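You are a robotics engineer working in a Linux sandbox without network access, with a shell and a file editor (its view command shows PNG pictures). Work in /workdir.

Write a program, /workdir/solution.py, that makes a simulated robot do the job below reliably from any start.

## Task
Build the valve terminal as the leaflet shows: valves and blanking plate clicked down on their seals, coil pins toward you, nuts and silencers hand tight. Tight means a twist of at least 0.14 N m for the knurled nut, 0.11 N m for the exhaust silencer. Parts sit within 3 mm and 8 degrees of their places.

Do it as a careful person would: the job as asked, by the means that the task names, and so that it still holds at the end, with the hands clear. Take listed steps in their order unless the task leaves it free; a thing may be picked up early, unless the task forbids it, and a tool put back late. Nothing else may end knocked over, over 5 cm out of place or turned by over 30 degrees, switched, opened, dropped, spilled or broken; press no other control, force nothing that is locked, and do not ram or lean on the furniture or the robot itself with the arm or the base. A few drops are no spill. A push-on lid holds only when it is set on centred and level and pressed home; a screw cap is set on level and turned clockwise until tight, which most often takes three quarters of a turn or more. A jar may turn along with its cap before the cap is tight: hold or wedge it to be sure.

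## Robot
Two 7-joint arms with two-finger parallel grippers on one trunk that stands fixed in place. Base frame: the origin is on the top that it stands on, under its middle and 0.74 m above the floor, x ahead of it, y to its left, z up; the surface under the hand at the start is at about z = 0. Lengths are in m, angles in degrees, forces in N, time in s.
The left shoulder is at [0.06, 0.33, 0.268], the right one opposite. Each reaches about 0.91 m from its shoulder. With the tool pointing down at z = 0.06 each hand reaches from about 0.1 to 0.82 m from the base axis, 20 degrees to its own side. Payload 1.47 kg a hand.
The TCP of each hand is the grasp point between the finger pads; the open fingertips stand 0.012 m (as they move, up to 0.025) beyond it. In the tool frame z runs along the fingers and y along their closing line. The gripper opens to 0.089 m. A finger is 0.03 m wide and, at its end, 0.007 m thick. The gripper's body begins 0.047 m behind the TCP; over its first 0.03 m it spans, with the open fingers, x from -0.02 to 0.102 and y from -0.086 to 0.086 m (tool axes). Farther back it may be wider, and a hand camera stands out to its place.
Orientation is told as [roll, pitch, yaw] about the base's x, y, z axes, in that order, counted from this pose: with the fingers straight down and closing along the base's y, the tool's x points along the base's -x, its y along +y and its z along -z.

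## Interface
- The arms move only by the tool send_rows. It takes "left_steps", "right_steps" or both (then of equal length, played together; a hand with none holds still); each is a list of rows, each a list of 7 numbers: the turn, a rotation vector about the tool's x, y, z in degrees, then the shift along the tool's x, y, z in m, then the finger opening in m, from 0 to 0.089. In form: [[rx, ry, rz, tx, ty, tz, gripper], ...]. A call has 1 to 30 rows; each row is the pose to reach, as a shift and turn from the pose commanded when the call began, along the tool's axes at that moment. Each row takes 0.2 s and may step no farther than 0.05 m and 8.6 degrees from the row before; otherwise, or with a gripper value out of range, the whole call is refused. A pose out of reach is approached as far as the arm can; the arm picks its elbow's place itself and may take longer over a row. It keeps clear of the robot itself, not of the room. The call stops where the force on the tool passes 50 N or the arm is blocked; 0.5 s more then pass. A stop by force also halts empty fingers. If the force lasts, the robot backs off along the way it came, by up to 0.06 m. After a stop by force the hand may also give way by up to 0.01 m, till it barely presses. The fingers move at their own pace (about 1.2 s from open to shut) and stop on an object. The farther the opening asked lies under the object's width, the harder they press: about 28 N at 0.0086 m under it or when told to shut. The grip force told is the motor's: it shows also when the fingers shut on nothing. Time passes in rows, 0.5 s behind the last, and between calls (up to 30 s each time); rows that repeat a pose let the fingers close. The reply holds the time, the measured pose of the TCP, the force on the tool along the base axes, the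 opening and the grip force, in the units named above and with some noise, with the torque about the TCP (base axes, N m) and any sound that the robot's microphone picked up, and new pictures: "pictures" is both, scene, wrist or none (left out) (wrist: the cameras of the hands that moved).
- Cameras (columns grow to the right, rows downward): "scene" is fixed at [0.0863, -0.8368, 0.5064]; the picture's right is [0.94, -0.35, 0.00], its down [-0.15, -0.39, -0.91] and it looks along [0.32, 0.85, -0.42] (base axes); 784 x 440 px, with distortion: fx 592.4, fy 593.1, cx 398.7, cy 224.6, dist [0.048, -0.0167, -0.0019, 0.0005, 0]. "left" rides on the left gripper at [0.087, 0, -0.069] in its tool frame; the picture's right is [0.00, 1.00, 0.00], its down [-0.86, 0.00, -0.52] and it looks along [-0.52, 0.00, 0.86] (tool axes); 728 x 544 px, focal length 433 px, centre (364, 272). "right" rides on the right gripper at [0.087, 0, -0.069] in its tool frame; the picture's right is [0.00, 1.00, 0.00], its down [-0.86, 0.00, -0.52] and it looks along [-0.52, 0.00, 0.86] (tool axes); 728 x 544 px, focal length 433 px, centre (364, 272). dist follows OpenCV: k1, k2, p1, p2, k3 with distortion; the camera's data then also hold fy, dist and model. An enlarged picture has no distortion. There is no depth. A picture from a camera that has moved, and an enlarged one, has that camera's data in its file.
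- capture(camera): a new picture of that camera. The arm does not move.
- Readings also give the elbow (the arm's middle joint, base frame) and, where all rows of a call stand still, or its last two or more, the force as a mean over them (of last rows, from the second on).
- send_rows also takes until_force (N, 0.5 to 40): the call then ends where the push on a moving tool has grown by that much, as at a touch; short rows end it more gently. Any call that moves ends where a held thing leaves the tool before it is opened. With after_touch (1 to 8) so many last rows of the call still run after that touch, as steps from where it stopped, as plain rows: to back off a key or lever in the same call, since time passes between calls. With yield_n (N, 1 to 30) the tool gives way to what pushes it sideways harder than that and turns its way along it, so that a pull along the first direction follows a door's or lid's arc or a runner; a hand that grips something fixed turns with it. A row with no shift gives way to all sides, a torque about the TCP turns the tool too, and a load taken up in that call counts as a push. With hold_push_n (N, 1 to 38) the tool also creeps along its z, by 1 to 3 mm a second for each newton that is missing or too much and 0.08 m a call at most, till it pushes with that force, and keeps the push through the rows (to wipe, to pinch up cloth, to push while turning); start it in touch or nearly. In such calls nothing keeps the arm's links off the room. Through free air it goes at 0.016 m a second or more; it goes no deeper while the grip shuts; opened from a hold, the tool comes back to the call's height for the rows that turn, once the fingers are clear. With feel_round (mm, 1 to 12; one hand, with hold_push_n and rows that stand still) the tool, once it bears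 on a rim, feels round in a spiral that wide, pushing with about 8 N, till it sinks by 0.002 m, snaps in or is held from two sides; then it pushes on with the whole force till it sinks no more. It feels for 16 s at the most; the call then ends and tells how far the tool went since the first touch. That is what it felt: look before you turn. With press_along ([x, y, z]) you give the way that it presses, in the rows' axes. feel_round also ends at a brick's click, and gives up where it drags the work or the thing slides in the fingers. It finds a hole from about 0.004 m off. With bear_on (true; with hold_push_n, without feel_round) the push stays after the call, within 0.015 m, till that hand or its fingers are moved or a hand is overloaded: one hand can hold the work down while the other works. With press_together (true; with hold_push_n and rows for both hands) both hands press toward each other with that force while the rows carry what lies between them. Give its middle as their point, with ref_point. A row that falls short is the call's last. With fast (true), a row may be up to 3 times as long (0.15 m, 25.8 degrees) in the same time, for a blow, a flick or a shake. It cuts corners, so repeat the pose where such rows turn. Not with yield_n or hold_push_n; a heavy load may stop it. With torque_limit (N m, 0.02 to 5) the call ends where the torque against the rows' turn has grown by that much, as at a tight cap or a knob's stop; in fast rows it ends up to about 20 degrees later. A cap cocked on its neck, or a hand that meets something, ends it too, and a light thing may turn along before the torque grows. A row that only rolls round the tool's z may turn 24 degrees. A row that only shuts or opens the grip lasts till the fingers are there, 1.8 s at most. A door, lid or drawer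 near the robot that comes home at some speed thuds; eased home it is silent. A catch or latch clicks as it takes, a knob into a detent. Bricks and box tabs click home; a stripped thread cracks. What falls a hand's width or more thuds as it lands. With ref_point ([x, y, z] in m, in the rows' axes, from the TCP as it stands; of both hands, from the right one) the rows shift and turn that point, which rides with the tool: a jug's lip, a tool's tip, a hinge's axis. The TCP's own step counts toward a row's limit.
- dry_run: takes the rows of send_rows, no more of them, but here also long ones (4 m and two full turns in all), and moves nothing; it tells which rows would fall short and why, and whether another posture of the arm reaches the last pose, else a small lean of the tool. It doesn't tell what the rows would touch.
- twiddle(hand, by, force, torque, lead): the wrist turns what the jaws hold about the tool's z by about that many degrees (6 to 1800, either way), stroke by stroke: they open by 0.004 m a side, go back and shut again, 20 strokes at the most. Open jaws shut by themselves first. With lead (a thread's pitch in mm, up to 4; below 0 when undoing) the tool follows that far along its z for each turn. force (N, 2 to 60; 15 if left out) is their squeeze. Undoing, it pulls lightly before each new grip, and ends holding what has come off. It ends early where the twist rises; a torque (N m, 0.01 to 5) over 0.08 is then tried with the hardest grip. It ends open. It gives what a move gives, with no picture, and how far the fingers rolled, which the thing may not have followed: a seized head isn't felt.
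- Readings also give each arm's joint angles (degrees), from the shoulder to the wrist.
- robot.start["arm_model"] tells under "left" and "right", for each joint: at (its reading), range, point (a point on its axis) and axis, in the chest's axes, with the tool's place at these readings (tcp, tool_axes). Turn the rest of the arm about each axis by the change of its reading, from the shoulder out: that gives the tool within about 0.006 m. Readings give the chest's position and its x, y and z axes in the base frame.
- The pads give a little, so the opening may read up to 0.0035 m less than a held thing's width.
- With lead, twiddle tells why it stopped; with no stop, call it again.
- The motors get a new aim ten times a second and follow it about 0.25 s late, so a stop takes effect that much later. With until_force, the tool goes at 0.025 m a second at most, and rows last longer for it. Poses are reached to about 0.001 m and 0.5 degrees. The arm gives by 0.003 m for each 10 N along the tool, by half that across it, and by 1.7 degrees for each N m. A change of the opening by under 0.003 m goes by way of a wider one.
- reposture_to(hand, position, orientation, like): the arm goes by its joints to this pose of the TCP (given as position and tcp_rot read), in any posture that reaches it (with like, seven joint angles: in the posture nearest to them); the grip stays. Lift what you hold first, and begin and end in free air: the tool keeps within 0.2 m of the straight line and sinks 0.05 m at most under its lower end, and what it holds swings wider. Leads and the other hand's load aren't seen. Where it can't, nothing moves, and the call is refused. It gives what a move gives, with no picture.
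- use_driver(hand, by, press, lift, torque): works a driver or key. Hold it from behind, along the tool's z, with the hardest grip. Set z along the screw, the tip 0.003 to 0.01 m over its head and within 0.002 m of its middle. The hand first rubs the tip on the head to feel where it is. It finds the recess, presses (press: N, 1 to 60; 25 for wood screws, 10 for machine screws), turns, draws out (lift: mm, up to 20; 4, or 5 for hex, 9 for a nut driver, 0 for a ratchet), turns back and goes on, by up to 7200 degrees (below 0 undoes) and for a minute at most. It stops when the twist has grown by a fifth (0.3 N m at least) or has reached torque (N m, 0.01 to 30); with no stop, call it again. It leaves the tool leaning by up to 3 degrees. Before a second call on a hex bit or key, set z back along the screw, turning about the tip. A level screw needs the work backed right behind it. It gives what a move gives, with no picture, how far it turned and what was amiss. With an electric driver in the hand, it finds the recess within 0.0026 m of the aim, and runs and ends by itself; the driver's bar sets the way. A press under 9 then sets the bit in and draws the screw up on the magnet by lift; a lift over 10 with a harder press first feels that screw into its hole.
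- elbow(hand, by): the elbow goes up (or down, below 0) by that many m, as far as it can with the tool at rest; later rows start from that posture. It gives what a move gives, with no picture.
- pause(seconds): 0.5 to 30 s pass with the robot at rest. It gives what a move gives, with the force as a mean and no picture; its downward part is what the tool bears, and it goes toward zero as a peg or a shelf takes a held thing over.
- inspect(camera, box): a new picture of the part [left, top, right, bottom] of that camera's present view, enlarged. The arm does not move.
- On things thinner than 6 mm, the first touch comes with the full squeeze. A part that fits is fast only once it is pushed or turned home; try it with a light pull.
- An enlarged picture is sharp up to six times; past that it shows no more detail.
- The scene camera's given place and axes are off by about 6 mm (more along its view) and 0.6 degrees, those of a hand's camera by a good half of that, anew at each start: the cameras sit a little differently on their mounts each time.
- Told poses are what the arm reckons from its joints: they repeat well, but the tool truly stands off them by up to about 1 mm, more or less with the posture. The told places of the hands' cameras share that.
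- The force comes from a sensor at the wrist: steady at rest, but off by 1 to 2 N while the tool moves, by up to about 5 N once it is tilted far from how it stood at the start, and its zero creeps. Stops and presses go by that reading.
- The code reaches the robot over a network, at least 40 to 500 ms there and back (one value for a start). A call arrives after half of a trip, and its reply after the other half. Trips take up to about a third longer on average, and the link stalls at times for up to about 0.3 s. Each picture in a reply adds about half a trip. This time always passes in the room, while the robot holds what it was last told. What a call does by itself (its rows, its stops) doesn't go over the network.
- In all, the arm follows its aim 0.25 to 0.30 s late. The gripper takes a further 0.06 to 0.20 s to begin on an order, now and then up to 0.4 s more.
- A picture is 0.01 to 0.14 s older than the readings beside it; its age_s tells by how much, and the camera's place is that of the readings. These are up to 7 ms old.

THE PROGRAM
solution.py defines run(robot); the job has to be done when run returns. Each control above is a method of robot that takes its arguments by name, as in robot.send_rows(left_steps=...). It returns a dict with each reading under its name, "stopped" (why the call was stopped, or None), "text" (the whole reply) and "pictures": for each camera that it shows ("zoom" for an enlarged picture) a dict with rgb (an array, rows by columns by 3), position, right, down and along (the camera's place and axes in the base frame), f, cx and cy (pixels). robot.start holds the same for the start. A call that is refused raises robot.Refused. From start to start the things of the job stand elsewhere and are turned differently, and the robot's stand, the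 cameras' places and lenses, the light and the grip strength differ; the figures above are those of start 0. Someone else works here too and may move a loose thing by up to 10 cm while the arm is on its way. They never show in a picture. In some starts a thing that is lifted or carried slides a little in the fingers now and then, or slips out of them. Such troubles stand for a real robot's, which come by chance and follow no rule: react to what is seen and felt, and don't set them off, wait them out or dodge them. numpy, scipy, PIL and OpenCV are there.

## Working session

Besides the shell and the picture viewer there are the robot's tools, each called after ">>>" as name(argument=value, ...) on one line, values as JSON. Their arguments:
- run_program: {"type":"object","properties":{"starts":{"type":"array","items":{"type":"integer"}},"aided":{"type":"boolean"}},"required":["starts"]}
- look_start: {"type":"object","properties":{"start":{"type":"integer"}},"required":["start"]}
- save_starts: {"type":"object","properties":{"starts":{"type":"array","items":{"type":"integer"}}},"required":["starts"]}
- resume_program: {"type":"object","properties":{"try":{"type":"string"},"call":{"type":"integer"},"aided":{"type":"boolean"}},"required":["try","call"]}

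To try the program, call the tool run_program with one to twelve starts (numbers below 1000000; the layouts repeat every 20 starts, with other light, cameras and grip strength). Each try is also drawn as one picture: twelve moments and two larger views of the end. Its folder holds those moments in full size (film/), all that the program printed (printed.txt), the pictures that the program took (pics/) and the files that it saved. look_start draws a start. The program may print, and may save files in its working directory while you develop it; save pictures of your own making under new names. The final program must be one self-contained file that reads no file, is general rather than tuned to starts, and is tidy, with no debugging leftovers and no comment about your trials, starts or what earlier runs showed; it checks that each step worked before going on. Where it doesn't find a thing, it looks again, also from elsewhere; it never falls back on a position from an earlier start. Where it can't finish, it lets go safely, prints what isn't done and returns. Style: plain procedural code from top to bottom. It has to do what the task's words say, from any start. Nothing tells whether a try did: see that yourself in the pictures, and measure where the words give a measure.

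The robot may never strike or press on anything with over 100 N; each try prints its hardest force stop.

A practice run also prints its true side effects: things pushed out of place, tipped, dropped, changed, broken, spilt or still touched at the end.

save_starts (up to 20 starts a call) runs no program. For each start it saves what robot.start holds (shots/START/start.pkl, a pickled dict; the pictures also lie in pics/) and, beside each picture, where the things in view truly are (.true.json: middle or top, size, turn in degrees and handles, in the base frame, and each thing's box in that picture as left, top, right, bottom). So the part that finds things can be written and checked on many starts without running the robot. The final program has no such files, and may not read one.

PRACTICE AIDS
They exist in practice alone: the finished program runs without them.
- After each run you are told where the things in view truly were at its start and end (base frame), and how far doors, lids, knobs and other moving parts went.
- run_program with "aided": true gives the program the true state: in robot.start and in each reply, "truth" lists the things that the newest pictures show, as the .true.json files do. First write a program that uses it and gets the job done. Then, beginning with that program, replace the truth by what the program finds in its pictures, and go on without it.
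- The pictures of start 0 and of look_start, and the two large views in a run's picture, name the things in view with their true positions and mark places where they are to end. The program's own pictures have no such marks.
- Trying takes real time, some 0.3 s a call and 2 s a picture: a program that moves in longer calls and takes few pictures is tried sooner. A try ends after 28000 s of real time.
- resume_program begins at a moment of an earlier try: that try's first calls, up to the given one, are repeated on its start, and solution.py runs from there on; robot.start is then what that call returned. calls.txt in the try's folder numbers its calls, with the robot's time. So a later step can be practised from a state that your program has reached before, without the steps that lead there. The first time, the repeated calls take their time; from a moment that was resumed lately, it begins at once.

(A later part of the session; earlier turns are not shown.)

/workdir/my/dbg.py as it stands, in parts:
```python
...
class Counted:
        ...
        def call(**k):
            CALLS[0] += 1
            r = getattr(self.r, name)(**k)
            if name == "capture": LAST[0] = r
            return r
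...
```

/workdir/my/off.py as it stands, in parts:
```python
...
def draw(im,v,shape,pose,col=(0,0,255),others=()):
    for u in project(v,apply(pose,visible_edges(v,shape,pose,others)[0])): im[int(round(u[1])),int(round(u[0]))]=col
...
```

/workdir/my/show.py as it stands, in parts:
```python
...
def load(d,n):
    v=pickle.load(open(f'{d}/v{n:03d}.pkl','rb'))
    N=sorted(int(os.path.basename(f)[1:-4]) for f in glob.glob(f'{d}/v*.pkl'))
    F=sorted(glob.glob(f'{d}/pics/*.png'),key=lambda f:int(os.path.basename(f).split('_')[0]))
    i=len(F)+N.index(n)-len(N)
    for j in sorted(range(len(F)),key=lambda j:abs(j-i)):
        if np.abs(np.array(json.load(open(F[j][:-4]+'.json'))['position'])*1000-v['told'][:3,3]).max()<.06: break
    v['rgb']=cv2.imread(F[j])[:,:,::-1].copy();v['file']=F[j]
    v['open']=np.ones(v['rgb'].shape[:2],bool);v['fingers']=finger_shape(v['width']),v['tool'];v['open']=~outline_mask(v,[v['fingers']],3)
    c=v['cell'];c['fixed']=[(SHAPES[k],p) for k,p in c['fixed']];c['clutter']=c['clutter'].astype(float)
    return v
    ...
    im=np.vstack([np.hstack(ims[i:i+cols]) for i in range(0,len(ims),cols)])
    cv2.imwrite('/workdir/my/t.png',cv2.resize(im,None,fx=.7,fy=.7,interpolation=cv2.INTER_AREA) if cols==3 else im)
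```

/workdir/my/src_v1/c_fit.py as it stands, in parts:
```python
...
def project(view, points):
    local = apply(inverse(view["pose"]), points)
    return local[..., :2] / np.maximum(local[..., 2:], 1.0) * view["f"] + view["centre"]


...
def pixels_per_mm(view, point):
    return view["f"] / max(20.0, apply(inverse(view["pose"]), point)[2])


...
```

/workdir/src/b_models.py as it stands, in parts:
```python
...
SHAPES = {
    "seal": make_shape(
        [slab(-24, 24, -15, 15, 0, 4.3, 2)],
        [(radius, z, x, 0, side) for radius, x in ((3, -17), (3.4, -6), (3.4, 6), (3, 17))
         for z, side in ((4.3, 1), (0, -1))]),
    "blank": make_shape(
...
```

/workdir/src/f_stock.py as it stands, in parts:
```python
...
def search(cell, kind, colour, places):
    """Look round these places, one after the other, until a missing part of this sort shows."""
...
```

>>> run_program(starts=[0,4,7,8], aided=true)

```text
start 0: the program ran to its end; ended at 3356 s after 1375 calls; force stops 0; side effects: none; picture: runs/012_start0/film.png
truly, at the start (base frame, m): seal plate middle [0.22, 0.094, 0.012], turned -90.0 degrees; solenoid coil middle [0.407, -0.164, 0.014], turned -32.0 degrees; seal plate middle [0.22, 0.032, 0.012], turned -90.0 degrees; solenoid coil middle [0.284, -0.281, 0.014], turned 153.0 degrees; seal plate middle [0.22, -0.03, 0.012], turned -90.0 degrees; seal plate middle [0.22, -0.092, 0.012], turned -90.0 degrees; solenoid coil middle [0.099, -0.237, 0.014], turned 2.0 degrees; seal plate middle [0.22, -0.154, 0.012], turned -90.0 degrees; solenoid coil middle [0.356, -0.233, 0.014], turned 1.0 degrees; switching valve middle [0.407, 0.185, 0.033], turned 59.0 degrees; knurled nut middle [0.137, -0.051, 0.006], turned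 -52.0 degrees; switching valve middle [0.21, 0.366, 0.033], turned -127.0 degrees; knurled nut middle [0.13, -0.163, 0.006], turned -179.0 degrees; blanking plate middle [0.323, 0.176, 0.009], turned 35.0 degrees; switching valve middle [0.489, 0.241, 0.033], turned -108.0 degrees; knurled nut middle [0.456, 0.106, 0.006], turned 89.0 degrees
truly, at the end (base frame, m): seal plate middle [0.22, 0.094, 0.012], turned -90.0 degrees; solenoid coil middle [0.344, 0.042, 0.079], turned -90.0 degrees; solenoid coil middle [0.479, -0.082, 0.014], turned -169.0 degrees; seal plate middle [0.34, -0.03, 0.032], turned -89.0 degrees; solenoid coil middle [0.099, -0.237, 0.014], turned 2.0 degrees; seal plate middle [0.22, -0.154, 0.012], turned -90.0 degrees; solenoid coil middle [0.447, 0.436, 0.014], turned 23.0 degrees; switching valve middle [0.339, 0.042, 0.068], turned -89.0 degrees; knurled nut middle [0.137, -0.051, 0.006], turned -52.0 degrees; switching valve middle [0.34, 0.006, 0.068], turned -90.0 degrees; knurled nut middle [0.13, -0.163, 0.006], turned -179.0 degrees; blanking plate middle [0.34, -0.03, 0.044], turned -91.0 degrees; switching valve middle [0.489, 0.241, 0.033], turned -108.0 degrees; knurled nut middle [0.456, 0.106, 0.006], turned 89.0 degrees; knurled nut middle [0.17, -0.177, 0.006], turned -179.0 degrees; exhaust silencer middle [0.275, -0.048, 0.026], turned 49.0 degrees
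failed coil black
Not done: black coil, black coil, grey nut, brown silencer, brown silencer

start 4: the program ran to its end; ended at 4560 s after 1693 calls; force stops 2, the hardest at 64 N; side effects: none; picture: runs/012_start4/film.png
truly, at the start (base frame, m): seal plate middle [0.274, 0.134, 0.012], turned -89.0 degrees; solenoid coil middle [0.462, -0.056, 0.014], turned -59.0 degrees; seal plate middle [0.275, 0.072, 0.012], turned -89.0 degrees; solenoid coil middle [0.17, -0.302, 0.014], turned -51.0 degrees; seal plate middle [0.276, 0.01, 0.012], turned -89.0 degrees; seal plate middle [0.277, -0.052, 0.012], turned -89.0 degrees; solenoid coil middle [0.152, 0.01, 0.014], turned 40.0 degrees; seal plate middle [0.278, -0.114, 0.012], turned -89.0 degrees; solenoid coil middle [0.561, -0.243, 0.014], turned -49.0 degrees; switching valve middle [0.41, 0.258, 0.033], turned -98.0 degrees; knurled nut middle [0.447, 0.194, 0.006], turned -166.0 degrees; switching valve middle [0.37, 0.36, 0.033], turned -14.0 degrees; knurled nut middle [0.329, 0.135, 0.006], turned -38.0 degrees; blanking plate middle [0.487, 0.065, 0.009], turned -71.0 degrees; switching valve middle [0.284, 0.386, 0.033], turned 175.0 degrees; knurled nut middle [0.463, -0.127, 0.006], turned -141.0 degrees
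truly, at the end (base frame, m): seal plate middle [0.283, 0.136, 0.012], turned -90.0 degrees; solenoid coil middle [0.462, -0.056, 0.014], turned -59.0 degrees; solenoid coil middle [0.17, -0.302, 0.014], turned -51.0 degrees; seal plate middle [0.39, 0.02, 0.032], turned -89.0 degrees; solenoid coil middle [0.152, 0.01, 0.014], turned 40.0 degrees; seal plate middle [0.284, -0.112, 0.012], turned -90.0 degrees; solenoid coil middle [0.561, -0.243, 0.014], turned -49.0 degrees; switching valve middle [0.39, 0.092, 0.068], turned -90.0 degrees; knurled nut middle [0.447, 0.194, 0.006], turned -166.0 degrees; switching valve middle [0.461, 0.423, 0.033], turned 13.0 degrees; knurled nut middle [0.329, 0.135, 0.006], turned -38.0 degrees; blanking plate middle [0.385, 0.031, 0.044], turned -49.0 degrees; switching valve middle [0.284, 0.386, 0.033], turned 175.0 degrees; switching valve middle [0.237, 0.295, 0.033], turned -77.0 degrees; knurled nut middle [0.293, 0.219, 0.006], turned 172.0 degrees; exhaust silencer middle [0.373, -0.186, 0.026], turned 15.0 degrees
failed blank grey
failed valve green
Not done: green valve, black coil, black coil, grey nut, brown silencer, brown silencer

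start 7: the program ran to its end; ended at 1786 s after 838 calls; force stops 0; side effects: none; picture: runs/012_start7/film.png
truly, at the start (base frame, m): seal plate middle [0.27, 0.094, 0.012], turned -90.0 degrees; solenoid coil middle [0.319, -0.214, 0.014], turned 4.0 degrees; seal plate middle [0.27, 0.032, 0.012], turned -90.0 degrees; solenoid coil middle [0.33, -0.017, 0.014], turned -82.0 degrees; seal plate middle [0.27, -0.03, 0.012], turned -90.0 degrees; seal plate middle [0.27, -0.092, 0.012], turned -90.0 degrees; solenoid coil middle [0.152, -0.049, 0.014], turned 88.0 degrees; seal plate middle [0.27, -0.154, 0.012], turned -90.0 degrees; solenoid coil middle [0.479, -0.078, 0.014], turned 93.0 degrees; switching valve middle [0.444, 0.232, 0.033], turned 16.0 degrees; knurled nut middle [0.477, 0.117, 0.006], turned 49.0 degrees; switching valve middle [0.475, 0.019, 0.033], turned 147.0 degrees; knurled nut middle [0.268, 0.177, 0.006], turned -8.0 degrees; blanking plate middle [0.132, 0.219, 0.009], turned 89.0 degrees; switching valve middle [0.202, 0.025, 0.033], turned -48.0 degrees; switching valve middle [0.17, 0.149, 0.033], turned 126.0 degrees
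truly, at the end (base frame, m): seal plate middle [0.274, 0.094, 0.012], turned -91.0 degrees; solenoid coil middle [0.397, 0.006, 0.078], turned -90.0 degrees; seal plate middle [0.39, 0.042, 0.032], turned -90.0 degrees; solenoid coil middle [0.396, 0.041, 0.078], turned -93.0 degrees; seal plate middle [0.39, 0.006, 0.032], turned -90.0 degrees; seal plate middle [0.39, -0.03, 0.032], turned -90.0 degrees; solenoid coil middle [0.152, -0.049, 0.014], turned 88.0 degrees; seal plate middle [0.271, -0.154, 0.012], turned -91.0 degrees; solenoid coil middle [0.452, 0.372, 0.018], turned 67.0 degrees; switching valve middle [0.39, 0.042, 0.068], turned -92.0 degrees; knurled nut middle [0.399, 0.042, 0.097], turned 13.0 degrees; switching valve middle [0.39, 0.007, 0.068], turned -90.0 degrees; knurled nut middle [0.268, 0.177, 0.006], turned -8.0 degrees; blanking plate middle [0.39, -0.03, 0.044], turned 90.0 degrees; switching valve middle [0.2, 0.025, 0.033], turned -46.0 degrees; knurled nut middle [0.185, -0.216, 0.006], turned 105.0 degrees
failed silencer brown
The terminal is built.

start 8: the program ran to its end; ended at 1155 s after 602 calls; force stops 0; side effects: none; picture: runs/012_start8/film.png
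truly, at the start (base frame, m): seal plate middle [0.242, 0.097, 0.012], turned -85.0 degrees; solenoid coil middle [0.31, -0.314, 0.014], turned 64.0 degrees; seal plate middle [0.247, 0.035, 0.012], turned -85.0 degrees; solenoid coil middle [0.35, -0.219, 0.014], turned 16.0 degrees; seal plate middle [0.253, -0.027, 0.012], turned -85.0 degrees; seal plate middle [0.258, -0.088, 0.012], turned -85.0 degrees; solenoid coil middle [0.192, -0.122, 0.014], turned 7.0 degrees; seal plate middle [0.264, -0.15, 0.012], turned -85.0 degrees; solenoid coil middle [0.48, -0.116, 0.014], turned -45.0 degrees; switching valve middle [0.133, 0.033, 0.033], turned -177.0 degrees; knurled nut middle [0.276, 0.25, 0.006], turned -67.0 degrees; switching valve middle [0.424, 0.284, 0.033], turned 111.0 degrees; knurled nut middle [0.349, 0.193, 0.006], turned 38.0 degrees; blanking plate middle [0.339, 0.272, 0.009], turned -85.0 degrees; switching valve middle [0.185, 0.062, 0.033], turned -3.0 degrees; knurled nut middle [0.464, -0.006, 0.006], turned 158.0 degrees
truly, at the end (base frame, m): seal plate middle [0.39, 0.092, 0.032], turned -90.0 degrees; solenoid coil middle [0.31, -0.314, 0.014], turned 64.0 degrees; seal plate middle [0.393, -0.296, 0.002], turned -87.0 degrees; seal plate middle [0.39, 0.02, 0.032], turned -90.0 degrees; solenoid coil middle [0.173, -0.124, 0.014], turned -103.0 degrees; switching valve middle [0.39, 0.092, 0.068], turned -92.0 degrees; knurled nut middle [0.276, 0.25, 0.006], turned -67.0 degrees; switching valve middle [0.39, 0.056, 0.068], turned -90.0 degrees; knurled nut middle [0.353, 0.198, 0.009], turned -23.0 degrees; blanking plate middle [0.39, 0.02, 0.044], turned -90.0 degrees; switching valve middle [0.185, 0.062, 0.033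], turned -3.0 degrees; switching valve middle [0.35, 0.417, 0.033], turned 49.0 degrees; exhaust silencer middle [0.183, -0.202, 0.026], turned 40.0 degrees; exhaust silencer middle [0.239, 0.074, 0.02], turned 103.0 degrees; range spring middle [0.315, 0.65, 0.016], turned -90.0 degrees; red air tube middle [0.296, -0.615, 0.003]
failed silencer brown
failed silencer brown
The terminal is built.
```

```bash
cd /workdir; cat > my/sum.py <<'E'
#!/usr/bin/env python3
# one line per step: condensed events
import sys,re
for d in sys.argv[1:]:
    d=d if '/' in d else 'runs/'+d
    print(d);out=None
    def flush():
        if out and (len(out)>2 or '-a' in sys.argv):
            o=[]
            for e in out:
                if o and o[-1][0]==e:o[-1][1]+=1
                else:o.append([e,1])
            print(' '.join(e+('*%d'%n if n>1 else '') for e,n in o)[:420])
    for l in open(d+'/notes.txt'):
        w=l.split();n=w[0]
        if '=====' in l: flush();out=['  %s %s:%s t%s |'%(n,w[2],w[3],w[6][:-2])];continue
        if out is None: continue
        if w[1]=='plan': out.append({'direct':'D','put':'P','rough':'R'}[w[3]])
        elif w[1]=='DROP': out.append('DROP'+n)
        elif 'left the tool' in l: out.append('SLIP'+n)
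        elif w[1]=='examined': out.append('ex'+re.search(r'\] (\S+)',l).group(1)[1:])
        elif w[1]=='askew': out[-1]+='/'+w[2][1:]
        elif w[1]=='lost': out.append('lost-'+w[2][:3])
        elif w[1]=='no': out.append('nohold')
        elif w[1]=='set': out.append('aside')
        elif w[1]=='dry': out.append('dry')
        elif w[1] in('FAILED','REFUSED'): out.append(w[1]+n)
        elif 'force' in l and 'passed' in l or 'blocked' in l: out.append('FORCE'+n)
    flush()
E
chmod +x my/sum.py; my/sum.py 012_start{0,4,7,8}
```

```text
runs/012_start0
  #29 9:seal t55 | D DROP#38 ex.00/.75 D
  #71 10:seal t153 | D DROP#80 ex.74/.76 D
  #121 11:seal t254 | D DROP#129 nohold ex.75/.75 D
  #162 12:blank t335 | D DROP#171 ex.01/.10 ex.00/.02 ex.00/.00 ex.01/.15 ex.29/.38 P dry*9 D
  #277 13:valve t633 | D ex.55 P DROP#310 nohold ex.54/.54 P D*2 SLIP#355 ex.52 P R aside ex.58 D
  #428 14:valve t976 | dry*6 P DROP#446 D
  #473 15:coil t1052 | D DROP#484 ex.04/.06 ex.00/.00 ex.00/.01 D aside ex.71 D aside ex.71/.71 D aside ex.74 D aside ex.74 D SLIP#780 aside ex.74 R aside ex.74 D aside ex.75 D aside ex.67 D R aside ex.72 D aside ex.71 D aside ex.73 D SLIP#1114 aside ex.72 R aside ex.72 D aside ex.72 D aside ex.72 D aside ex.72 D SLIP#1334 ex.61/.62 P SLIP#1358 ex.52/.55 FAILED#1373
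runs/012_start4
  #29 9:seal t53 | D DROP#37 nohold ex.75/.76 D
  #72 10:seal t157 | D DROP#81 ex.56/.74 R nohold ex.00/.74 R nohold ex.00/.73 D
  #158 11:seal t339 | D DROP#167 ex.21/.74 D
  #206 12:blank t421 | D DROP#215 ex.00/.01 ex.00/.00*2 ex.07/.08 ex.00/.04 ex.00/.02 ex.05/.07 ex.05/.06 FORCE#317 ex.00/.00 ex.10/.16 ex.00/.35 D*2 nohold ex.05/.26 ex.00/.24 ex.00/.02 ex.09/.08 ex.00/.00 ex.04/.17 ex.00/.02 ex.11/.11 ex.00/.18 ex.00/.42 R lost-bla P lost-bla R nohold ex.00/.26 ex.23/.14 ex.00/.01 ex.00/.28 R lost-bla dry*2 P lost-bla dry P lost-bla D lost-bla ex.04/.06 ex.00/.01 ex.00/.02 ex.00/.2
  #903 13:valve t2960 | D DROP#914 ex.57/.56 P*5 R aside ex.54 P D
  #1011 14:valve t3195 | D DROP#1019 nohold ex.56 D aside ex.55 D aside ex.54 D aside ex.55 D aside ex.41/.45 P R aside ex.56 D aside ex.55 D aside ex.55 D aside ex.58 R aside ex.57 D aside ex.54 D aside ex.55 D aside ex.55 R aside ex.57 D aside ex.56 D aside ex.55 D aside ex.55 D aside ex.55 D aside ex.55 FAILED#1692
runs/012_start7
  #46 10:seal t97 | D DROP#57 ex.53/.75 D
  #96 11:seal t187 | D DROP#107 ex.60/.75 D
  #146 12:blank t277 | dry*55 P DROP#211 ex.36/.38 D
  #246 13:valve t407 | D DROP#255 nohold ex.57 D
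  #289 14:valve t491 | D DROP#299
  #318 15:coil t550 | D DROP#327 nohold ex.68/.69 D
  #360 16:coil t655 | D DROP#369 ex.61/.39 R lost-sil aside ex.65 P D
  #448 17:nut t849 | D DROP#457 ex.53 D
  #501 18:silencer t1080 | R nohold ex.46/.48 R nohold ex.48/.49 R nohold ex.48/.49 R nohold ex.48/.49 R aside ex.45/.49 D DROP#617 ex.49/.49 R aside ex.53 P D
  #701 19:silencer t1537 | P*6 R aside ex.48 P*3 R aside ex.46 P*3 R aside ex.47 P*5 FAILED#836
runs/012_start8
  #29 9:seal t54 | D DROP#37 nohold ex.75/.75 D
  #70 10:seal t149 | D DROP#79 ex.76/.77 D
  #112 11:seal t232 | D DROP#121 ex.54/.74 R aside ex.76 D
  #202 13:valve t403 | P DROP#210 nohold ex.54/.35 P D
  #260 14:valve t525 | D DROP#268 nohold ex.57 D
  #306 15:coil t599 | D DROP#314 nohold ex.68 D
  #355 16:coil t693 | D DROP#364 ex.62 D
  #397 17:nut t767 | D DROP#406 ex.37/.37 P lost-nut D
  #458 18:silencer t1005 | D DROP#467 ex.16/.52 R*19 FAILED#540
  #540 19:silencer t1099 | R*20 FAILED#600
```

```bash
cd /workdir && n(){ awk -v a=$2 -v b=$3 '{k=substr($1,2)+0} k>=a&&k<=b' runs/$1/notes.txt | grep -v -E "again|rejected" | cut -c1-${4:-190}; }; n 012_start0 560 615; echo; n 012_start4 1035 1065; echo;  n 012_start7 701 712; echo; n 012_start8 478 488; grep -E "^(70[4-9]) " runs/012_start7/trace.txt | cut -c1-400;  grep -E "^(48[3-6]) " runs/012_start8/trace.txt | cut -c1-400; declare -f n > my/n.sh
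```

```text
#564 found coil black 0.73 <442.4 -155.6 0.0 y25> True
#564 found coil black 0.51 <343.7 127.3 21.0 y1 l90> True
#564 found coil black 0.43 <483.6 -434.7 11.4 y74 l50> True
#570 examined coil [444.4 -155.6 20.0] 0.71 <442.5 -155.6 0.0 y25> TRUE [440, -157, 14] y26.0 t0
#571 plan right direct 3.9 w 28 <442.5 -155.6 0.0 y25> <434.3 -159.5 31.0 y-155> <339.8 43.1 95.4 y180> <348.8 43.1 64.4 y-0> 0
#573 close look True True [0.54 0.10 0.00] 0.15 truth[-0.29 -0.19 -0.00]
#576 held 0.97 1.0 change [0.21 0.14 0.02] [0.00 -0.05 -0.55] [0.65]
#580 held 0.99 1.0 change [-0.05 -0.04 0.02] [-0.01 -0.03 0.06] [0.72 0.65 0.55 0.57 0.50 0.46]
#580 marks 0.70 [0.44 -1.6 -0.14]
#580 off [-0.91 2.4 58.0] [0.29 0.00 0.12]
#582 held 0.99 1.0 change [0.02 0.01 0.01] [-0.01 0.00 0.02] [0.68 0.62 0.56 0.56 0.51 0.45]
#582 marks 0.72 [0.44 -1.6 -0.08]
#582 off [-0.38 0.11 42.4] [0.29 -0.00 0.12]
#583 lowered [-0.17 0.04 27.4] [0.40 0.70 0.00]
#584    > the right tool went since the first touch: [0.0016, 0.0012, 0.0]
#584 felt [1.6 1.6 27.1]
#588 held 0.98 1.0 change [-0.03 0.01 0.01] [-0.01 -0.03 0.04] [0.69 0.63 0.55 0.56 0.50 0.45]
#588 marks 0.56 [0.40 -0.51 -0.02]
#588 off [1.7 0.09 55.0] [0.09 0.08 0.25]
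#590 held 0.98 1.0 change [0.04 0.00 0.00] [-0.01 -0.00 0.03] [0.69 0.63 0.55 0.56 0.50 0.45]
#590 marks 0.69 [0.64 -0.73 0.04]
#590 off [-0.08 0.80 41.6] [0.08 0.09 0.23]
#592 held 0.98 1.0 change [-0.03 0.00 0.01] [-0.01 -0.01 -0.00] [0.69 0.63 0.55 0.55 0.50 0.45]
#592 off [-0.36 -0.26 41.5] [0.10 0.08 0.22]
#593 lowered [-0.14 -1.1 27.1] [0.40 0.70 0.50]
#594    > the right tool went since the first touch: [0.0019, -0.0002, 0.0]
#594 felt [2.1 -0.40 27.0]
#598 held 0.98 1.0 change [-0.03 0.00 0.02] [-0.00 -0.05 0.06] [0.69 0.64 0.55 0.56 0.51 0.46]
#598 marks 0.60 [0.80 -0.98 0.04]
#598 off [2.3 -0.86 54.9] [-0.11 -0.05 0.61]
#600 held 0.97 1.0 change [0.01 0.00 0.01] [-0.00 -0.03 -0.04] [0.67 0.62 0.55 0.55 0.50 0.45]
#600 marks 0.69 [0.60 -0.96 0.09]
#600 off [-0.44 -0.34 42.2] [-0.13 -0.01 0.66]
#602 held 0.99 1.0 change [0.01 0.00 0.00] [0.00 0.00 -0.01] [0.68 0.63 0.55 0.55 0.50 0.45]
#602 off [-0.34 -0.31 42.3] [-0.12 -0.02 0.66]
#603 lowered [0.19 -0.82 27.3] [0.40 1.0 0.00]
#604    > the right tool went since the first touch: [0.002, -0.0002, 0.0]
#604 felt [2.4 -0.14 26.9]
#608 set aside <443.6 -156.7 31.0 y-155>

#1035 examined valve [368.1 363.1 20.0] 0.56 <367.9 361.3 -0.0 y74> TRUE [368, 362, 33] y74.0 t0
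#1036 plan left direct 0.09 w 50 <367.9 361.3 -0.0 y74> <367.9 361.3 27.8 y164> <389.7 56.6 62.2 y90> <389.7 56.6 34.4 y0> 0
#1037    > stops so far: 2, the hardest at 64 N
#1038 close look True True [-0.21 -0.05 0.00] 0.15 truth[0.29 0.79 0.00]
#1039    > stops so far: 2, the hardest at 64 N
#1040    > stops so far: 2, the hardest at 64 N
#1041 held 0.86 1.0 change [-0.34 -0.12 -0.00] [-0.00 0.08 -0.09] [0.60]
#1042    > stops so far: 2, the hardest at 64 N
#1043    > stops so far: 2, the hardest at 64 N
#1044    > stops so far: 2, the hardest at 64 N
#1045 held 0.91 1.0 change [0.17 -0.06 0.02] [-0.02 0.10 -0.03] [0.58 0.55 0.45 0.48 0.37 0.36]
#1045 marks 0.47 [-0.02 -0.82 -0.05]
#1045 off [-0.64 0.24 29.8] [0.02 0.07 -0.00]
#1046    > stops so far: 2, the hardest at 64 N
#1047 held 0.90 1.0 change [-0.02 -0.01 0.01] [-0.01 0.06 -0.06] [0.62 0.56 0.45 0.45 0.38 0.37]
#1047 marks 0.50 [0.19 -0.75 -0.09]
#1047 off [0.79 -0.40 18.4] [-0.15 -0.08 0.09]
#1048    > stops so far: 2, the hardest at 64 N
#1049    > stops so far: 2, the hardest at 64 N
#1050    > stops so far: 2, the hardest at 64 N
#1051 held 0.90 1.0 change [0.06 0.01 0.01] [-0.02 0.12 0.03] [0.61 0.56 0.43 0.46 0.37 0.36]
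#1051 marks 0.49 [0.11 -0.95 -0.04]
#1051 off [-0.73 0.67 30.1] [0.27 0.16 0.01]
#1052    > stops so far: 2, the hardest at 64 N
#1053 held 0.89 1.0 change [0.02 0.00 0.01] [-0.01 0.09 0.01] [0.62 0.56 0.44 0.44 0.39 0.37]
#1053 marks 0.39 [-0.06 -2.4 0.27]
#1053 off [0.68 -1.4 18.2] [0.02 0.07 -0.08]
#1054    > stops so far: 2, the hardest at 64 N
#1055    > stops so far: 2, the hardest at 64 N
#1056    > stops so far: 2, the hardest at 64 N
#1056 set aside <459.3 423.8 28.0 y-167>
#1057    > stops so far: 2, the hardest at 64 N
#1058    > stops so far: 2, the hardest at 64 N
#1059    > stops so far: 2, the hardest at 64 N
#1060    > stops so far: 2, the hardest at 64 N
#1062    > stops so far: 2, the hardest at 64 N
#1064    > stops so far: 2, the hardest at 64 N
#1065 found valve green 0.58 <459.4 423.9 0.0 y103> True

#701 marks 0.77 [0.21 -0.69 0.04]
#701 sits 0.90 1.0 [-0.19 0.32 -0.18] [0.06 -0.04 -0.00] 
#701 ===== 19 silencer brown t 1537.3 real 2294
#702 plan left put down 31.1 w 19.6 <400.1 -272.0 10.6 y-171 l91> <355.5 -279.4 29.1 y9 l16> <387.4 239.3 45.0 y101 l75> <390.9 220.4 0.0 y-79> 0
#704 close look True False [0.00 0.00 0.00] 0.00 
#705 plan left put down 31.1 w 19.6 <400.1 -272.0 10.6 y-171 l91> <355.5 -279.4 29.1 y9 l16> <387.4 239.3 45.0 y101 l75> <390.9 220.4 0.0 y-79> 0
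#707 close look True False [0.00 0.00 0.00] 0.00 
#708 plan left put down 31.1 w 19.6 <400.1 -272.0 10.6 y-171 l91> <355.5 -279.4 29.1 y9 l16> <387.4 239.3 45.0 y101 l75> <390.9 220.4 0.0 y-79> 0
#710 close look True False [0.00 0.00 0.00] 0.00 
#711 plan left put down 31.1 w 19.6 <400.1 -272.0 10.6 y-171 l91> <355.5 -279.4 29.1 y9 l16> <387.4 239.3 45.0 y101 l75> <390.9 220.4 0.0 y-79> 0

#483 examined silencer [228.0 69.7 20.0] 0.16 <226.6 70.0 0.0 y-0> 
#483 askew 0.52 <266.1 79.7 18.5 y-166 l90>
#484 plan left rough 47.1 w 20.0 <266.1 79.7 18.5 y-166 l90> <234.0 71.9 36.5 y15>
#486 close look True False [0.00 0.00 0.00] 0.00 
#487 plan left rough 47.1 w 20.0 <266.1 79.7 18.5 y-166 l90> <234.0 71.9 36.5 y15>
706 1543.4 left <338.4 -282.2 108.2 y10 l16> [2.0 0.33 0.14] w 29.1 0.3 F [-0.60 -0.50 -1.1] J [42, 56, 49, 70, -58, 75, -75] {'fast': True} []
709 1545.3 left <338.4 -282.2 108.2 y10 l16> [2.0 0.33 0.14] w 29.1 0.1 F [-0.50 -0.60 -1.0] J [42, 56, 49, 70, -58, 75, -75] {'fast': True} []
485 1058.0 left <234.1 72.0 106.9 y15> [0.09 0.10 0.45] w 30.0 0.1 F [-0.70 1.0 -1.3] J [62, -19, -6, 158, -3, 41, -106] {'fast': True} []
```

```bash
cd /workdir && . my/n.sh; for k in 355 780 1114 1334 1358; do grep -E "^($((k-2))|$((k-1))|$k) " runs/012_start0/trace.txt | sed -E 's/J \[[^]]*\]//; s/; the commanded.*//' | cut -c1-210; echo; done; grep -E "^(28[2-7]) " runs/012_start0/trace.txt | sed -E 's/J \[[^]]*\]//; s/; the commanded.*//' | cut -c1-210; echo; grep -n -E "passed|blocked|force on" runs/012_start4/trace.txt | cut -c1-420; grep -E "^(31[2-6]) " runs/012_start4/trace.txt | cut -c1-200; n 012_start7 147 205 230 | awk 'NR%12==1'; grep -c held runs/012_start0/notes.txt; for s in 0 4 7 8; do awk '/held 0/{ split($0,a,"[][]"); split(a[2],b," "); if (b[1]^2+b[3]^2>2.5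) {printf "%s [%s] [%s]; ", $1,a[2],a[4]}} END{print ""}' runs/012_start$s/notes.txt; done
```

```text
353 814.7 left <439.1 353.1 39.6 y-59> [-0.42 -0.09 -0.17] w 49.9 28.0 F [0.30 0.70 -0.90]  {'until_force': 12} []
354 816.5 left <437.5 352.7 101.1 y-59> [-0.93 -0.71 0.09] w 49.9 28.1 F [0.00 0.60 -1.1]  {} []
355 820.6 left <355.6 91.2 107.3 y123> [15.4 48.0 14.9] w 39.7 0.1 F [0.50 0.70 0.10]  {'fast': True} ['stopped in row 17 (left hand): the held thing left the tool

778 1883.5 left <349.7 39.8 122.1 y0> [0.00 0.00 0.00] w 28.1 25.3 F [1.5 1.8 6.7]  {} []
779 1885.1 left <347.9 40.3 130.1 y0> [-1.8 0.50 -4.0] w 28.1 25.5 F [1.2 1.0 -0.40]  {'until_force': 12} []
780 1890.1 left <436.3 371.7 88.1 y-174> [-3.5 0.66 -1.9] w 18.3 0.0 F [0.30 0.80 0.40]  {'fast': True} ['heard: thud', 'stopped in row 21 (left hand): the held thing left the tool

1112 2685.4 right <349.9 39.8 122.2 y-1> [0.00 0.00 0.00] w 28.1 25.6 F [1.0 3.7 4.8]  {} []
1113 2686.8 right <349.0 37.8 130.5 y-0> [-0.90 -2.0 -3.7] w 28.1 25.6 F [1.1 2.7 -1.4]  {'until_force': 12} []
1114 2691.6 right <318.5 -281.8 88.2 y-168> [3.8 -2.9 -1.8] w 18.3 0.0 F [1.0 1.4 -0.50]  {'fast': True} ['heard: thud', 'stopped in row 20 (right hand): the held thing left the tool

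1332 3219.3 right <309.2 -280.6 43.0 y-170> [0.50 0.50 0.15] w 28.1 27.4 F [0.70 1.4 -0.70]  {'until_force': 12} []
1333 3221.0 right <309.8 -279.7 104.8 y-170> [0.66 0.58 0.52] w 28.1 27.2 F [0.60 1.4 -0.90]  {} []
1334 3224.1 right <331.1 -106.3 154.7 y-79> [-17.1 -149.3 1.1] w 17.7 0.0 F [0.20 1.3 -0.30]  {'fast': True} ['heard: thud', 'stopped in row 12 (right hand): the held thing left the tool

1356 3293.2 right <314.2 -207.9 43.1 y-134 l15> [-1.1 -0.77 -0.12] w 26.7 27.4 F [1.1 0.90 -0.70]  {'until_force': 12} []
1357 3295.2 right <324.9 -194.9 107.8 y-133 l15> [-0.76 -1.00 0.35] w 26.7 27.6 F [1.3 1.0 -0.50]  {} []
1358 3299.2 right <427.2 -93.7 94.7 y-86 l60> [-0.30 -2.9 10.8] w 16.8 0.0 F [1.1 1.1 -1.7]  {'fast': True} ['stopped in row 17 (right hand): the held thing left the tool

283 651.9 left <407.6 185.4 27.9 y-120> [1.1 0.41 0.62] w 59.7 0.2 F [0.20 0.30 0.30]  {'until_force': 7} []
284 653.9 left <407.5 185.3 28.0 y-120> [1.00 0.31 0.72] w 49.9 28.1 F [0.10 0.20 0.60]  {} []
286 655.9 left <407.5 184.6 39.8 y-120> [1.00 -0.39 0.52] w 49.9 28.5 F [0.50 0.10 -0.40]  {'until_force': 12} []
287 657.7 left <409.0 185.8 101.6 y-121> [0.69 0.13 0.59] w 39.7 0.1 F [0.30 0.60 0.10]  {} []

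62:103 225.4 right <390.2 57.3 48.3 y-90> [0.42 -0.27 -13.5] w 55.9 28.0 F [-2.2 0.20 0.00] J [3, 34, 50, 118, -36, 45, -16] {'until_force': 12} ["stopped in row 3 (right hand): the force on the tool changed by as much as was asked; the commanded pose now lies on the row's line, as far along as the tool got"]
75:124 275.5 right <390.5 56.5 48.5 y-90> [-0.46 -0.25 -11.7] w 55.9 28.0 F [-3.4 -0.30 -0.30] J [-1, 37, 54, 117, -41, 48, -13] {'until_force': 12} ["stopped in row 3 (right hand): the force on the tool changed by as much as was asked; the commanded pose now lies on the row's line, as far along as the tool got"]
186:317 790.3 left <649.9 446.2 162.3 y-163 l6> [-20.9 36.4 -7.7] w 88.9 0.0 F [-0.70 -0.90 -0.30] J [-152, -35, 130, 95, 34, 61, -16] {'fast': True} ['stops so far: 1, the hardest at 56 N', 'stopped in row 11 (left hand): the force on the tool passed its limit at 56 N (the readings are from after the stop); the commanded pose is now the measured one']
453:840 2744.6 left <650.1 447.8 162.0 y-158 l4> [-22.7 38.0 -8.0] w 88.9 0.0 F [-1.7 0.10 -0.90] J [-16, 26, 5, 95, -1, 56, 11] {'fast': True} ['stops so far: 2, the hardest at 64 N', 'stopped in row 10 (left hand): the force on the tool passed its limit at 64 N (the readings are from after the stop); the commanded pose is now the measured one']
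514:954 3095.2 left <463.6 294.8 27.7 y175> [-0.79 -0.88 8.3] w 66.1 27.2 F [-1.5 -0.70 0.50] J [-21, 12, 25, 142, -11, 27, 8] {'until_force': 4} ['stops so far: 2, the hardest at 64 N', "stopped in row 23 (left hand): the force on the tool changed by as much as was asked; the commanded pose now lies on the row's line, as far along as the tool got"]
531:982 3151.6 left <491.2 371.9 27.7 y-115 l60> [0.73 -0.15 2.5] w 50.2 26.5 F [-1.0 -0.60 0.90] J [-24, 33, 43, 137, -96, 80, 158] {'until_force': 4} ['stops so far: 2, the hardest at 64 N', "stopped in row 11 (left hand): the force on the tool changed by as much as was asked; the commanded pose now lies on the row's line, as far along as the tool got"]
546:1006 3188.7 left <389.6 92.6 65.9 y90> [1.0 -0.37 10.3] w 50.2 28.0 F [-1.0 -1.6 -2.5] J [11, 5, 24, 142, -3, 33, -52] {'until_force': 10} ['stops so far: 2, the hardest at 64 N', "stopped in row 11 (left hand): the force on the tool changed by as much as was asked; the commanded pose now lies on the row's line, as far along as the tool got"]
579:1056 3277.7 left <459.3 423.8 28.0 y-167> [-4.9 3.1 5.1] w 50.2 27.9 F [-1.4 -0.70 1.0] J [-22, 12, 8, 141, -5, 28, 4] {'until_force': 4} ['stops so far: 2, the hardest at 64 N', "stopped in row 21 (left hand): the force on the tool changed by as much as was asked; the commanded pose now lies on the row's line, as far along as the tool got"]
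602:1092 3346.1 left <461.4 423.1 27.9 y-167> [-2.8 2.4 5.0] w 50.2 28.2 F [-1.4 -0.70 0.80] J [-24, 12, 11, 141, -6, 27, 4] {'until_force': 4} ['stops so far: 2, the hardest at 64 N', "stopped in row 21 (left hand): the force on the tool changed by as much as was asked; the commanded pose now lies on the row's line, as far along as the tool got"]
625:1128 3414.0 left <462.0 424.1 27.8 y-167> [-2.2 3.4 4.9] w 50.2 28.2 F [-1.4 -0.90 0.70] J [-22, 12, 9, 141, -5, 27, 4] {'until_force': 4} ['stops so far: 2, the hardest at 64 N', "stopped in row 21 (left hand): the force on the tool changed by as much as was asked; the commanded pose now lies on the row's line, as far along as the tool got"]
666:1195 3559.2 left <414.4 370.8 39.7 y-173 l30> [0.85 0.30 3.5] w 50.2 27.5 F [-1.6 -0.10 0.80] J [37, 28, -46, 123, 20, 69, -16] {'until_force': 4} ['stops so far: 2, the hardest at 64 N', "stopped in row 12 (left hand): the force on the tool changed by as much as was asked; the commanded pose now lies on the row's line, as far along as the tool got"]
676:1207 3584.7 left <463.7 420.1 38.3 y-168> [-0.51 -0.58 13.5] w 30.0 27.9 F [-1.3 -0.20 0.60] J [27, 13, -38, 140, 16, 30, -12] {'until_force': 4} ['stops so far: 2, the hardest at 64 N', "stopped in row 19 (left hand): the force on the tool changed by as much as was asked; the commanded pose now lies on the row's line, as far along as the tool got"]
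693:1235 3640.0 left <389.5 56.5 80.3 y90> [1.4 -0.23 27.2] w 50.2 28.1 F [-1.8 -0.10 1.2] J [51, 6, -11, 137, 2, 37, -52] {'until_force': 10} ['stops so far: 2, the hardest at 64 N', "stopped in row 5 (left hand): the force on the tool changed by as much as was asked; the commanded pose now lies on the row's line, as far along as the tool got"]
703:1248 3693.9 left <464.6 420.8 27.6 y-168 l1> [0.39 0.12 4.3] w 50.2 28.0 F [-1.1 -0.10 0.40] J [15, 14, -27, 139, 13, 30, -10] {'until_force': 4} ['stops so far: 2, the hardest at 64 N', "stopped in row 23 (left hand): the force on the tool changed by as much as was asked; the commanded pose now lies on the row's line, as far along as the tool got"]
726:1284 3761.9 left <461.7 422.1 28.5 y-168> [-2.5 1.4 5.5] w 50.2 27.7 F [-1.7 -0.50 1.1] J [12, 13, -23, 141, 10, 28, -7] {'until_force': 4} ['stops so far: 2, the hardest at 64 N', "stopped in row 21 (left hand): the force on the tool changed by as much as was asked; the commanded pose now lies on the row's line, as far along as the tool got"]
766:1347 3878.0 left <464.7 420.9 38.3 y-167> [0.49 0.22 13.5] w 30.0 27.6 F [-1.4 -0.20 0.90] J [1, 11, -13, 140, 5, 29, -4] {'until_force': 4} ['stops so far: 2, the hardest at 64 N', "stopped in row 20 (left hand): the force on the tool changed by as much as was asked; the commanded pose now lies on the row's line, as far along as the tool got"]
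835:1457 4082.3 left <461.6 423.1 28.2 y-167 l1> [-2.6 2.4 5.1] w 50.2 27.9 F [-0.40 -0.10 0.90] J [2, 12, -14, 141, 4, 27, -2] {'until_force': 4} ['stops so far: 2, the hardest at 64 N', "stopped in row 21 (left hand): the force on the tool changed by as much as was asked; the commanded pose now lies on the row's line, as far along as the tool got"]
851:1481 4138.6 left <464.7 421.0 37.9 y-167> [0.49 0.32 13.1] w 30.0 27.9 F [-1.3 -0.40 1.0] J [-10, 10, -3, 140, 1, 29, -1] {'until_force': 4} ['stops so far: 2, the hardest at 64 N', "stopped in row 20 (left hand): the force on the tool changed by as much as was asked; the commanded pose now lies on the row's line, as far along as the tool got"]
874:1520 4205.8 left <391.4 54.9 74.4 y90> [3.0 -3.4 23.3] w 50.2 27.0 F [-1.1 -0.20 -0.40] J [24, 7, 16, 137, -4, 36, -47] {'until_force': 10} ['stops so far: 2, the hardest at 64 N', "stopped in row 4 (left hand): the force on the tool changed by as much as was asked; the commanded pose now lies on the row's line, as far along as the tool got"]
906:1569 4325.5 left <460.7 421.9 28.4 y-167> [-3.5 1.2 5.4] w 50.2 27.9 F [-0.60 0.10 0.50] J [-10, 12, -2, 141, 0, 27, 0] {'until_force': 4} ['stops so far: 2, the hardest at 64 N', "stopped in row 21 (left hand): the force on the tool changed by as much as was asked; the commanded pose now lies on the row's line, as far along as the tool got"]
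929:1605 4395.0 left <461.7 422.3 27.9 y-167 l1> [-2.5 1.6 4.8] w 50.2 27.5 F [-1.0 0.00 1.2] J [-11, 12, -2, 141, -2, 27, 2] {'until_force': 4} ['stops so far: 2, the hardest at 64 N', "stopped in row 22 (left hand): the force on the tool changed by as much as was asked; the commanded pose now lies on the row's line, as far along as the tool got"]
952:1641 4460.6 left <461.9 422.5 28.0 y-167> [-2.3 1.8 5.1] w 50.2 28.1 F [-0.60 -0.20 0.60] J [-14, 12, 2, 141, -2, 27, 2] {'until_force': 4} ['stops so far: 2, the hardest at 64 N', "stopped in row 21 (left hand): the force on the tool changed by as much as was asked; the commanded pose now lies on the row's line, as far along as the tool got"]
975:1677 4526.5 left <461.9 423.3 28.6 y-167> [-2.3 2.6 5.7] w 50.2 28.0 F [-1.1 -0.50 0.40] J [-16, 12, 3, 141, -3, 28, 2] {'until_force': 4} ['stops so far: 2, the hardest at 64 N', "stopped in row 21 (left hand): the force on the tool changed by as much as was asked; the commanded pose now lies on the row's line, as far along as the tool got"]
313 779.0 left <293.9 301.2 238.1 y-72> [0.00 0.90 -1.9] w 88.9 0.0 F [-0.30 0.50 -0.50] J [-52, -70, 39, 151, 36, 92, 73] {'fast': True} []
315 787.3 left <630.4 427.2 168.7 y-53> [-0.40 0.78 -1.3] w 88.9 0.1 F [-0.50 0.80 -0.30] J [-138, -46, 110, 93, 45, 74, 91] {'fast': True} []
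#147 dry right hand would fall short: row 2, 3, 4, 5, 6, 7 (row 2: the arm would meet the other arm; short by 0.063 m and 16.0 degrees; another posture of the arm reaches the last pose)
#160 dry right hand would fall short: row 5, 6, 7, 8, 9, 10, 11 (row 5: the arm would meet the other arm; short by 0.032 m and 4.0 degrees; another posture of the arm reaches the last pose)
#172 dry right hand would fall short: row 6, 7, 8, 9, 10, 11, 12, 13, 14, 15 (row 6: the arm would meet the other arm; short by 0.059 m and 13.0 degrees; another posture of the arm reaches the last pose)
#184 dry right hand would fall short: row 6, 7, 8, 9, 10, 11, 12, 13, 14 (row 6: the arm would meet the robot's body; short by 0.09 m and 4.0 degrees; another posture of the arm reaches the last pose)
#196 dry right hand would fall short: row 5, 6 (row 5: the arm would meet the other arm; short by 0.03 m and 2.0 degrees; another posture of the arm reaches the last pose)
200
#449 [4.7 -0.11 13.4] [0.10 0.39 0.34]; #969 [-0.09 -0.04 2.4] [0.03 -1.5 0.07]; #1287 [0.02 0.01 2.4] [0.01 -1.1 -0.07]; 
#1525 [1.3 0.24 -5.7] [-0.05 1.2 -0.19]; 
#238 [-1.8 -0.16 1.8] [0.02 -0.11 0.32]; #302 [3.2 0.31 9.2] [-0.07 -0.84 0.71]; #304 [-4.1 0.32 15.0] [-0.54 -10.1 0.19]; 
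#195 [-2.2 -0.06 2.2] [-0.08 -0.49 0.05]; 
```

```bash
cd /workdir && . my/n.sh; n 012_start7 501 535 170 | grep -v -E "marks|sits|found"; n 012_start7 590 612 170 | grep -E "exam|askew|plan"; n 012_start4 95 105 170; python3 - <<'E'
import pickle
c=pickle.load(open('/workdir/runs/012_start4/cp12.pkl','rb'))[0]
print([(k,p[:3,3].round()) for k,p in c['fixed']])
E
cat > my/crop.py <<'E'
#!/usr/bin/env python3
# crop.py run call [call...] : crops of the three views before an "examined" note, with the flat (red) and askew (green) fits
__name__='x'
exec(open('/workdir/my/show.py').read())
import re
rows=[]
for a in sys.argv[1:]:
    if not a.isdigit(): d='runs/'+a;continue
    n=int(a);L=[l for l in open(d+'/notes.txt') if 'examined' in l];l=min(L,key=lambda l:abs(int(l.split()[0][1:])-n));n=int(l.split()[0][1:])
    c=np.array([float(x) for x in re.search(r'\[(.*?)\]',l).group(1).split()])
    N=[m for m in sorted(int(os.path.basename(f)[1:-4]) for f in glob.glob(f'{d}/v*.pkl'))];nx=load(d,min([m for m in N if m>n],default=n))
    row=[]
    for m in [m for m in N if m<=n][-3:]:
        v=load(d,m);im=(255*(v['rgb'][:,:,::-1]/255)**.7).astype(np.uint8).copy()
        for p in nx['cell']['parts']:
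            if not p['mounted']: draw(im,v,SHAPES[p['kind']],p['pose'])
        u=project(v,c);r=int(55*pixels_per_mm(v,c))
        row.append(cv2.resize(cv2.getRectSubPix(im,(2*r,2*r),tuple(map(float,u))),(220,220),interpolation=cv2.INTER_AREA))
    cv2.putText(row[0],d[9:]+' %d'%n,(2,12),0,.45,(0,255,255));rows.append(np.hstack(row))
rows+=[rows[0]*0]*(len(rows)%2)
cv2.imwrite('/workdir/my/t.png',np.vstack([np.hstack(rows[i:i+2]) for i in range(0,len(rows),2)]))
E
chmod +x my/crop.py; my/crop.py 012_start7 523 388 632 012_start4 97 012_start8 135 420 483 012_start0 225
```

```text
#501 ===== 18 silencer brown t 1080.1 real 1647
#503 plan right rough 51.6 w 19.3 <478.7 -129.7 10.6 y-50 l91> <499.9 -155.1 41.3 y-45>
#505 close look True True [2.0 -1.4 0.00] 0.16 
#507 no hold 0.00
#522 examined silencer [503.7 -154.3 12.0] 0.46 <479.3 -129.0 10.6 y-46 l91> 
#522 askew 0.48 <479.3 -129.9 14.0 y-45 l96>
#523 plan right rough 50.2 w 17.6 <479.3 -129.0 10.6 y-46 l91> <502.2 -152.8 41.3 y-45>
#525 close look True True [2.0 -2.2 0.00] 0.54 
#527 no hold 0.00
#606 examined silencer [367.9 -277.4 12.0] 0.45 <400.1 -272.0 10.6 y-171 l91> 
#606 askew 0.49 <401.4 -271.9 12.8 y-171 l96>
#609 plan left direct 1.0 w 19.6 <206.7 -102.7 0.0 y-0> <206.7 -102.7 59.2 y-140> <390.9 92.4 78.5 y-111> <390.9 92.4 19.3 y29> 0
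#97 examined seal [390.0 56.6 36.0] 0.56 <394.1 51.9 -0.0 y0> TRUE [390, 56, 32] y0.0 t0
#97 askew 0.74 <390.1 56.9 34.3 y180 l179>
#98 plan right rough 66.4 w 48.2 <390.1 56.9 34.3 y180 l179> <390.1 57.0 48.2 y-90>
#100 close look True True [0.05 -0.05 0.00] 0.16 truth[-0.19 -0.87 -4.3]
#103 no hold 55.9
[('robot', array([0., 0., 0.])), ('manifold', array([390.,  21.,   0.])), ('leaflet', array([540.,  41.,   0.])), ('rack', array([276.,  11.,   0.]))]
```

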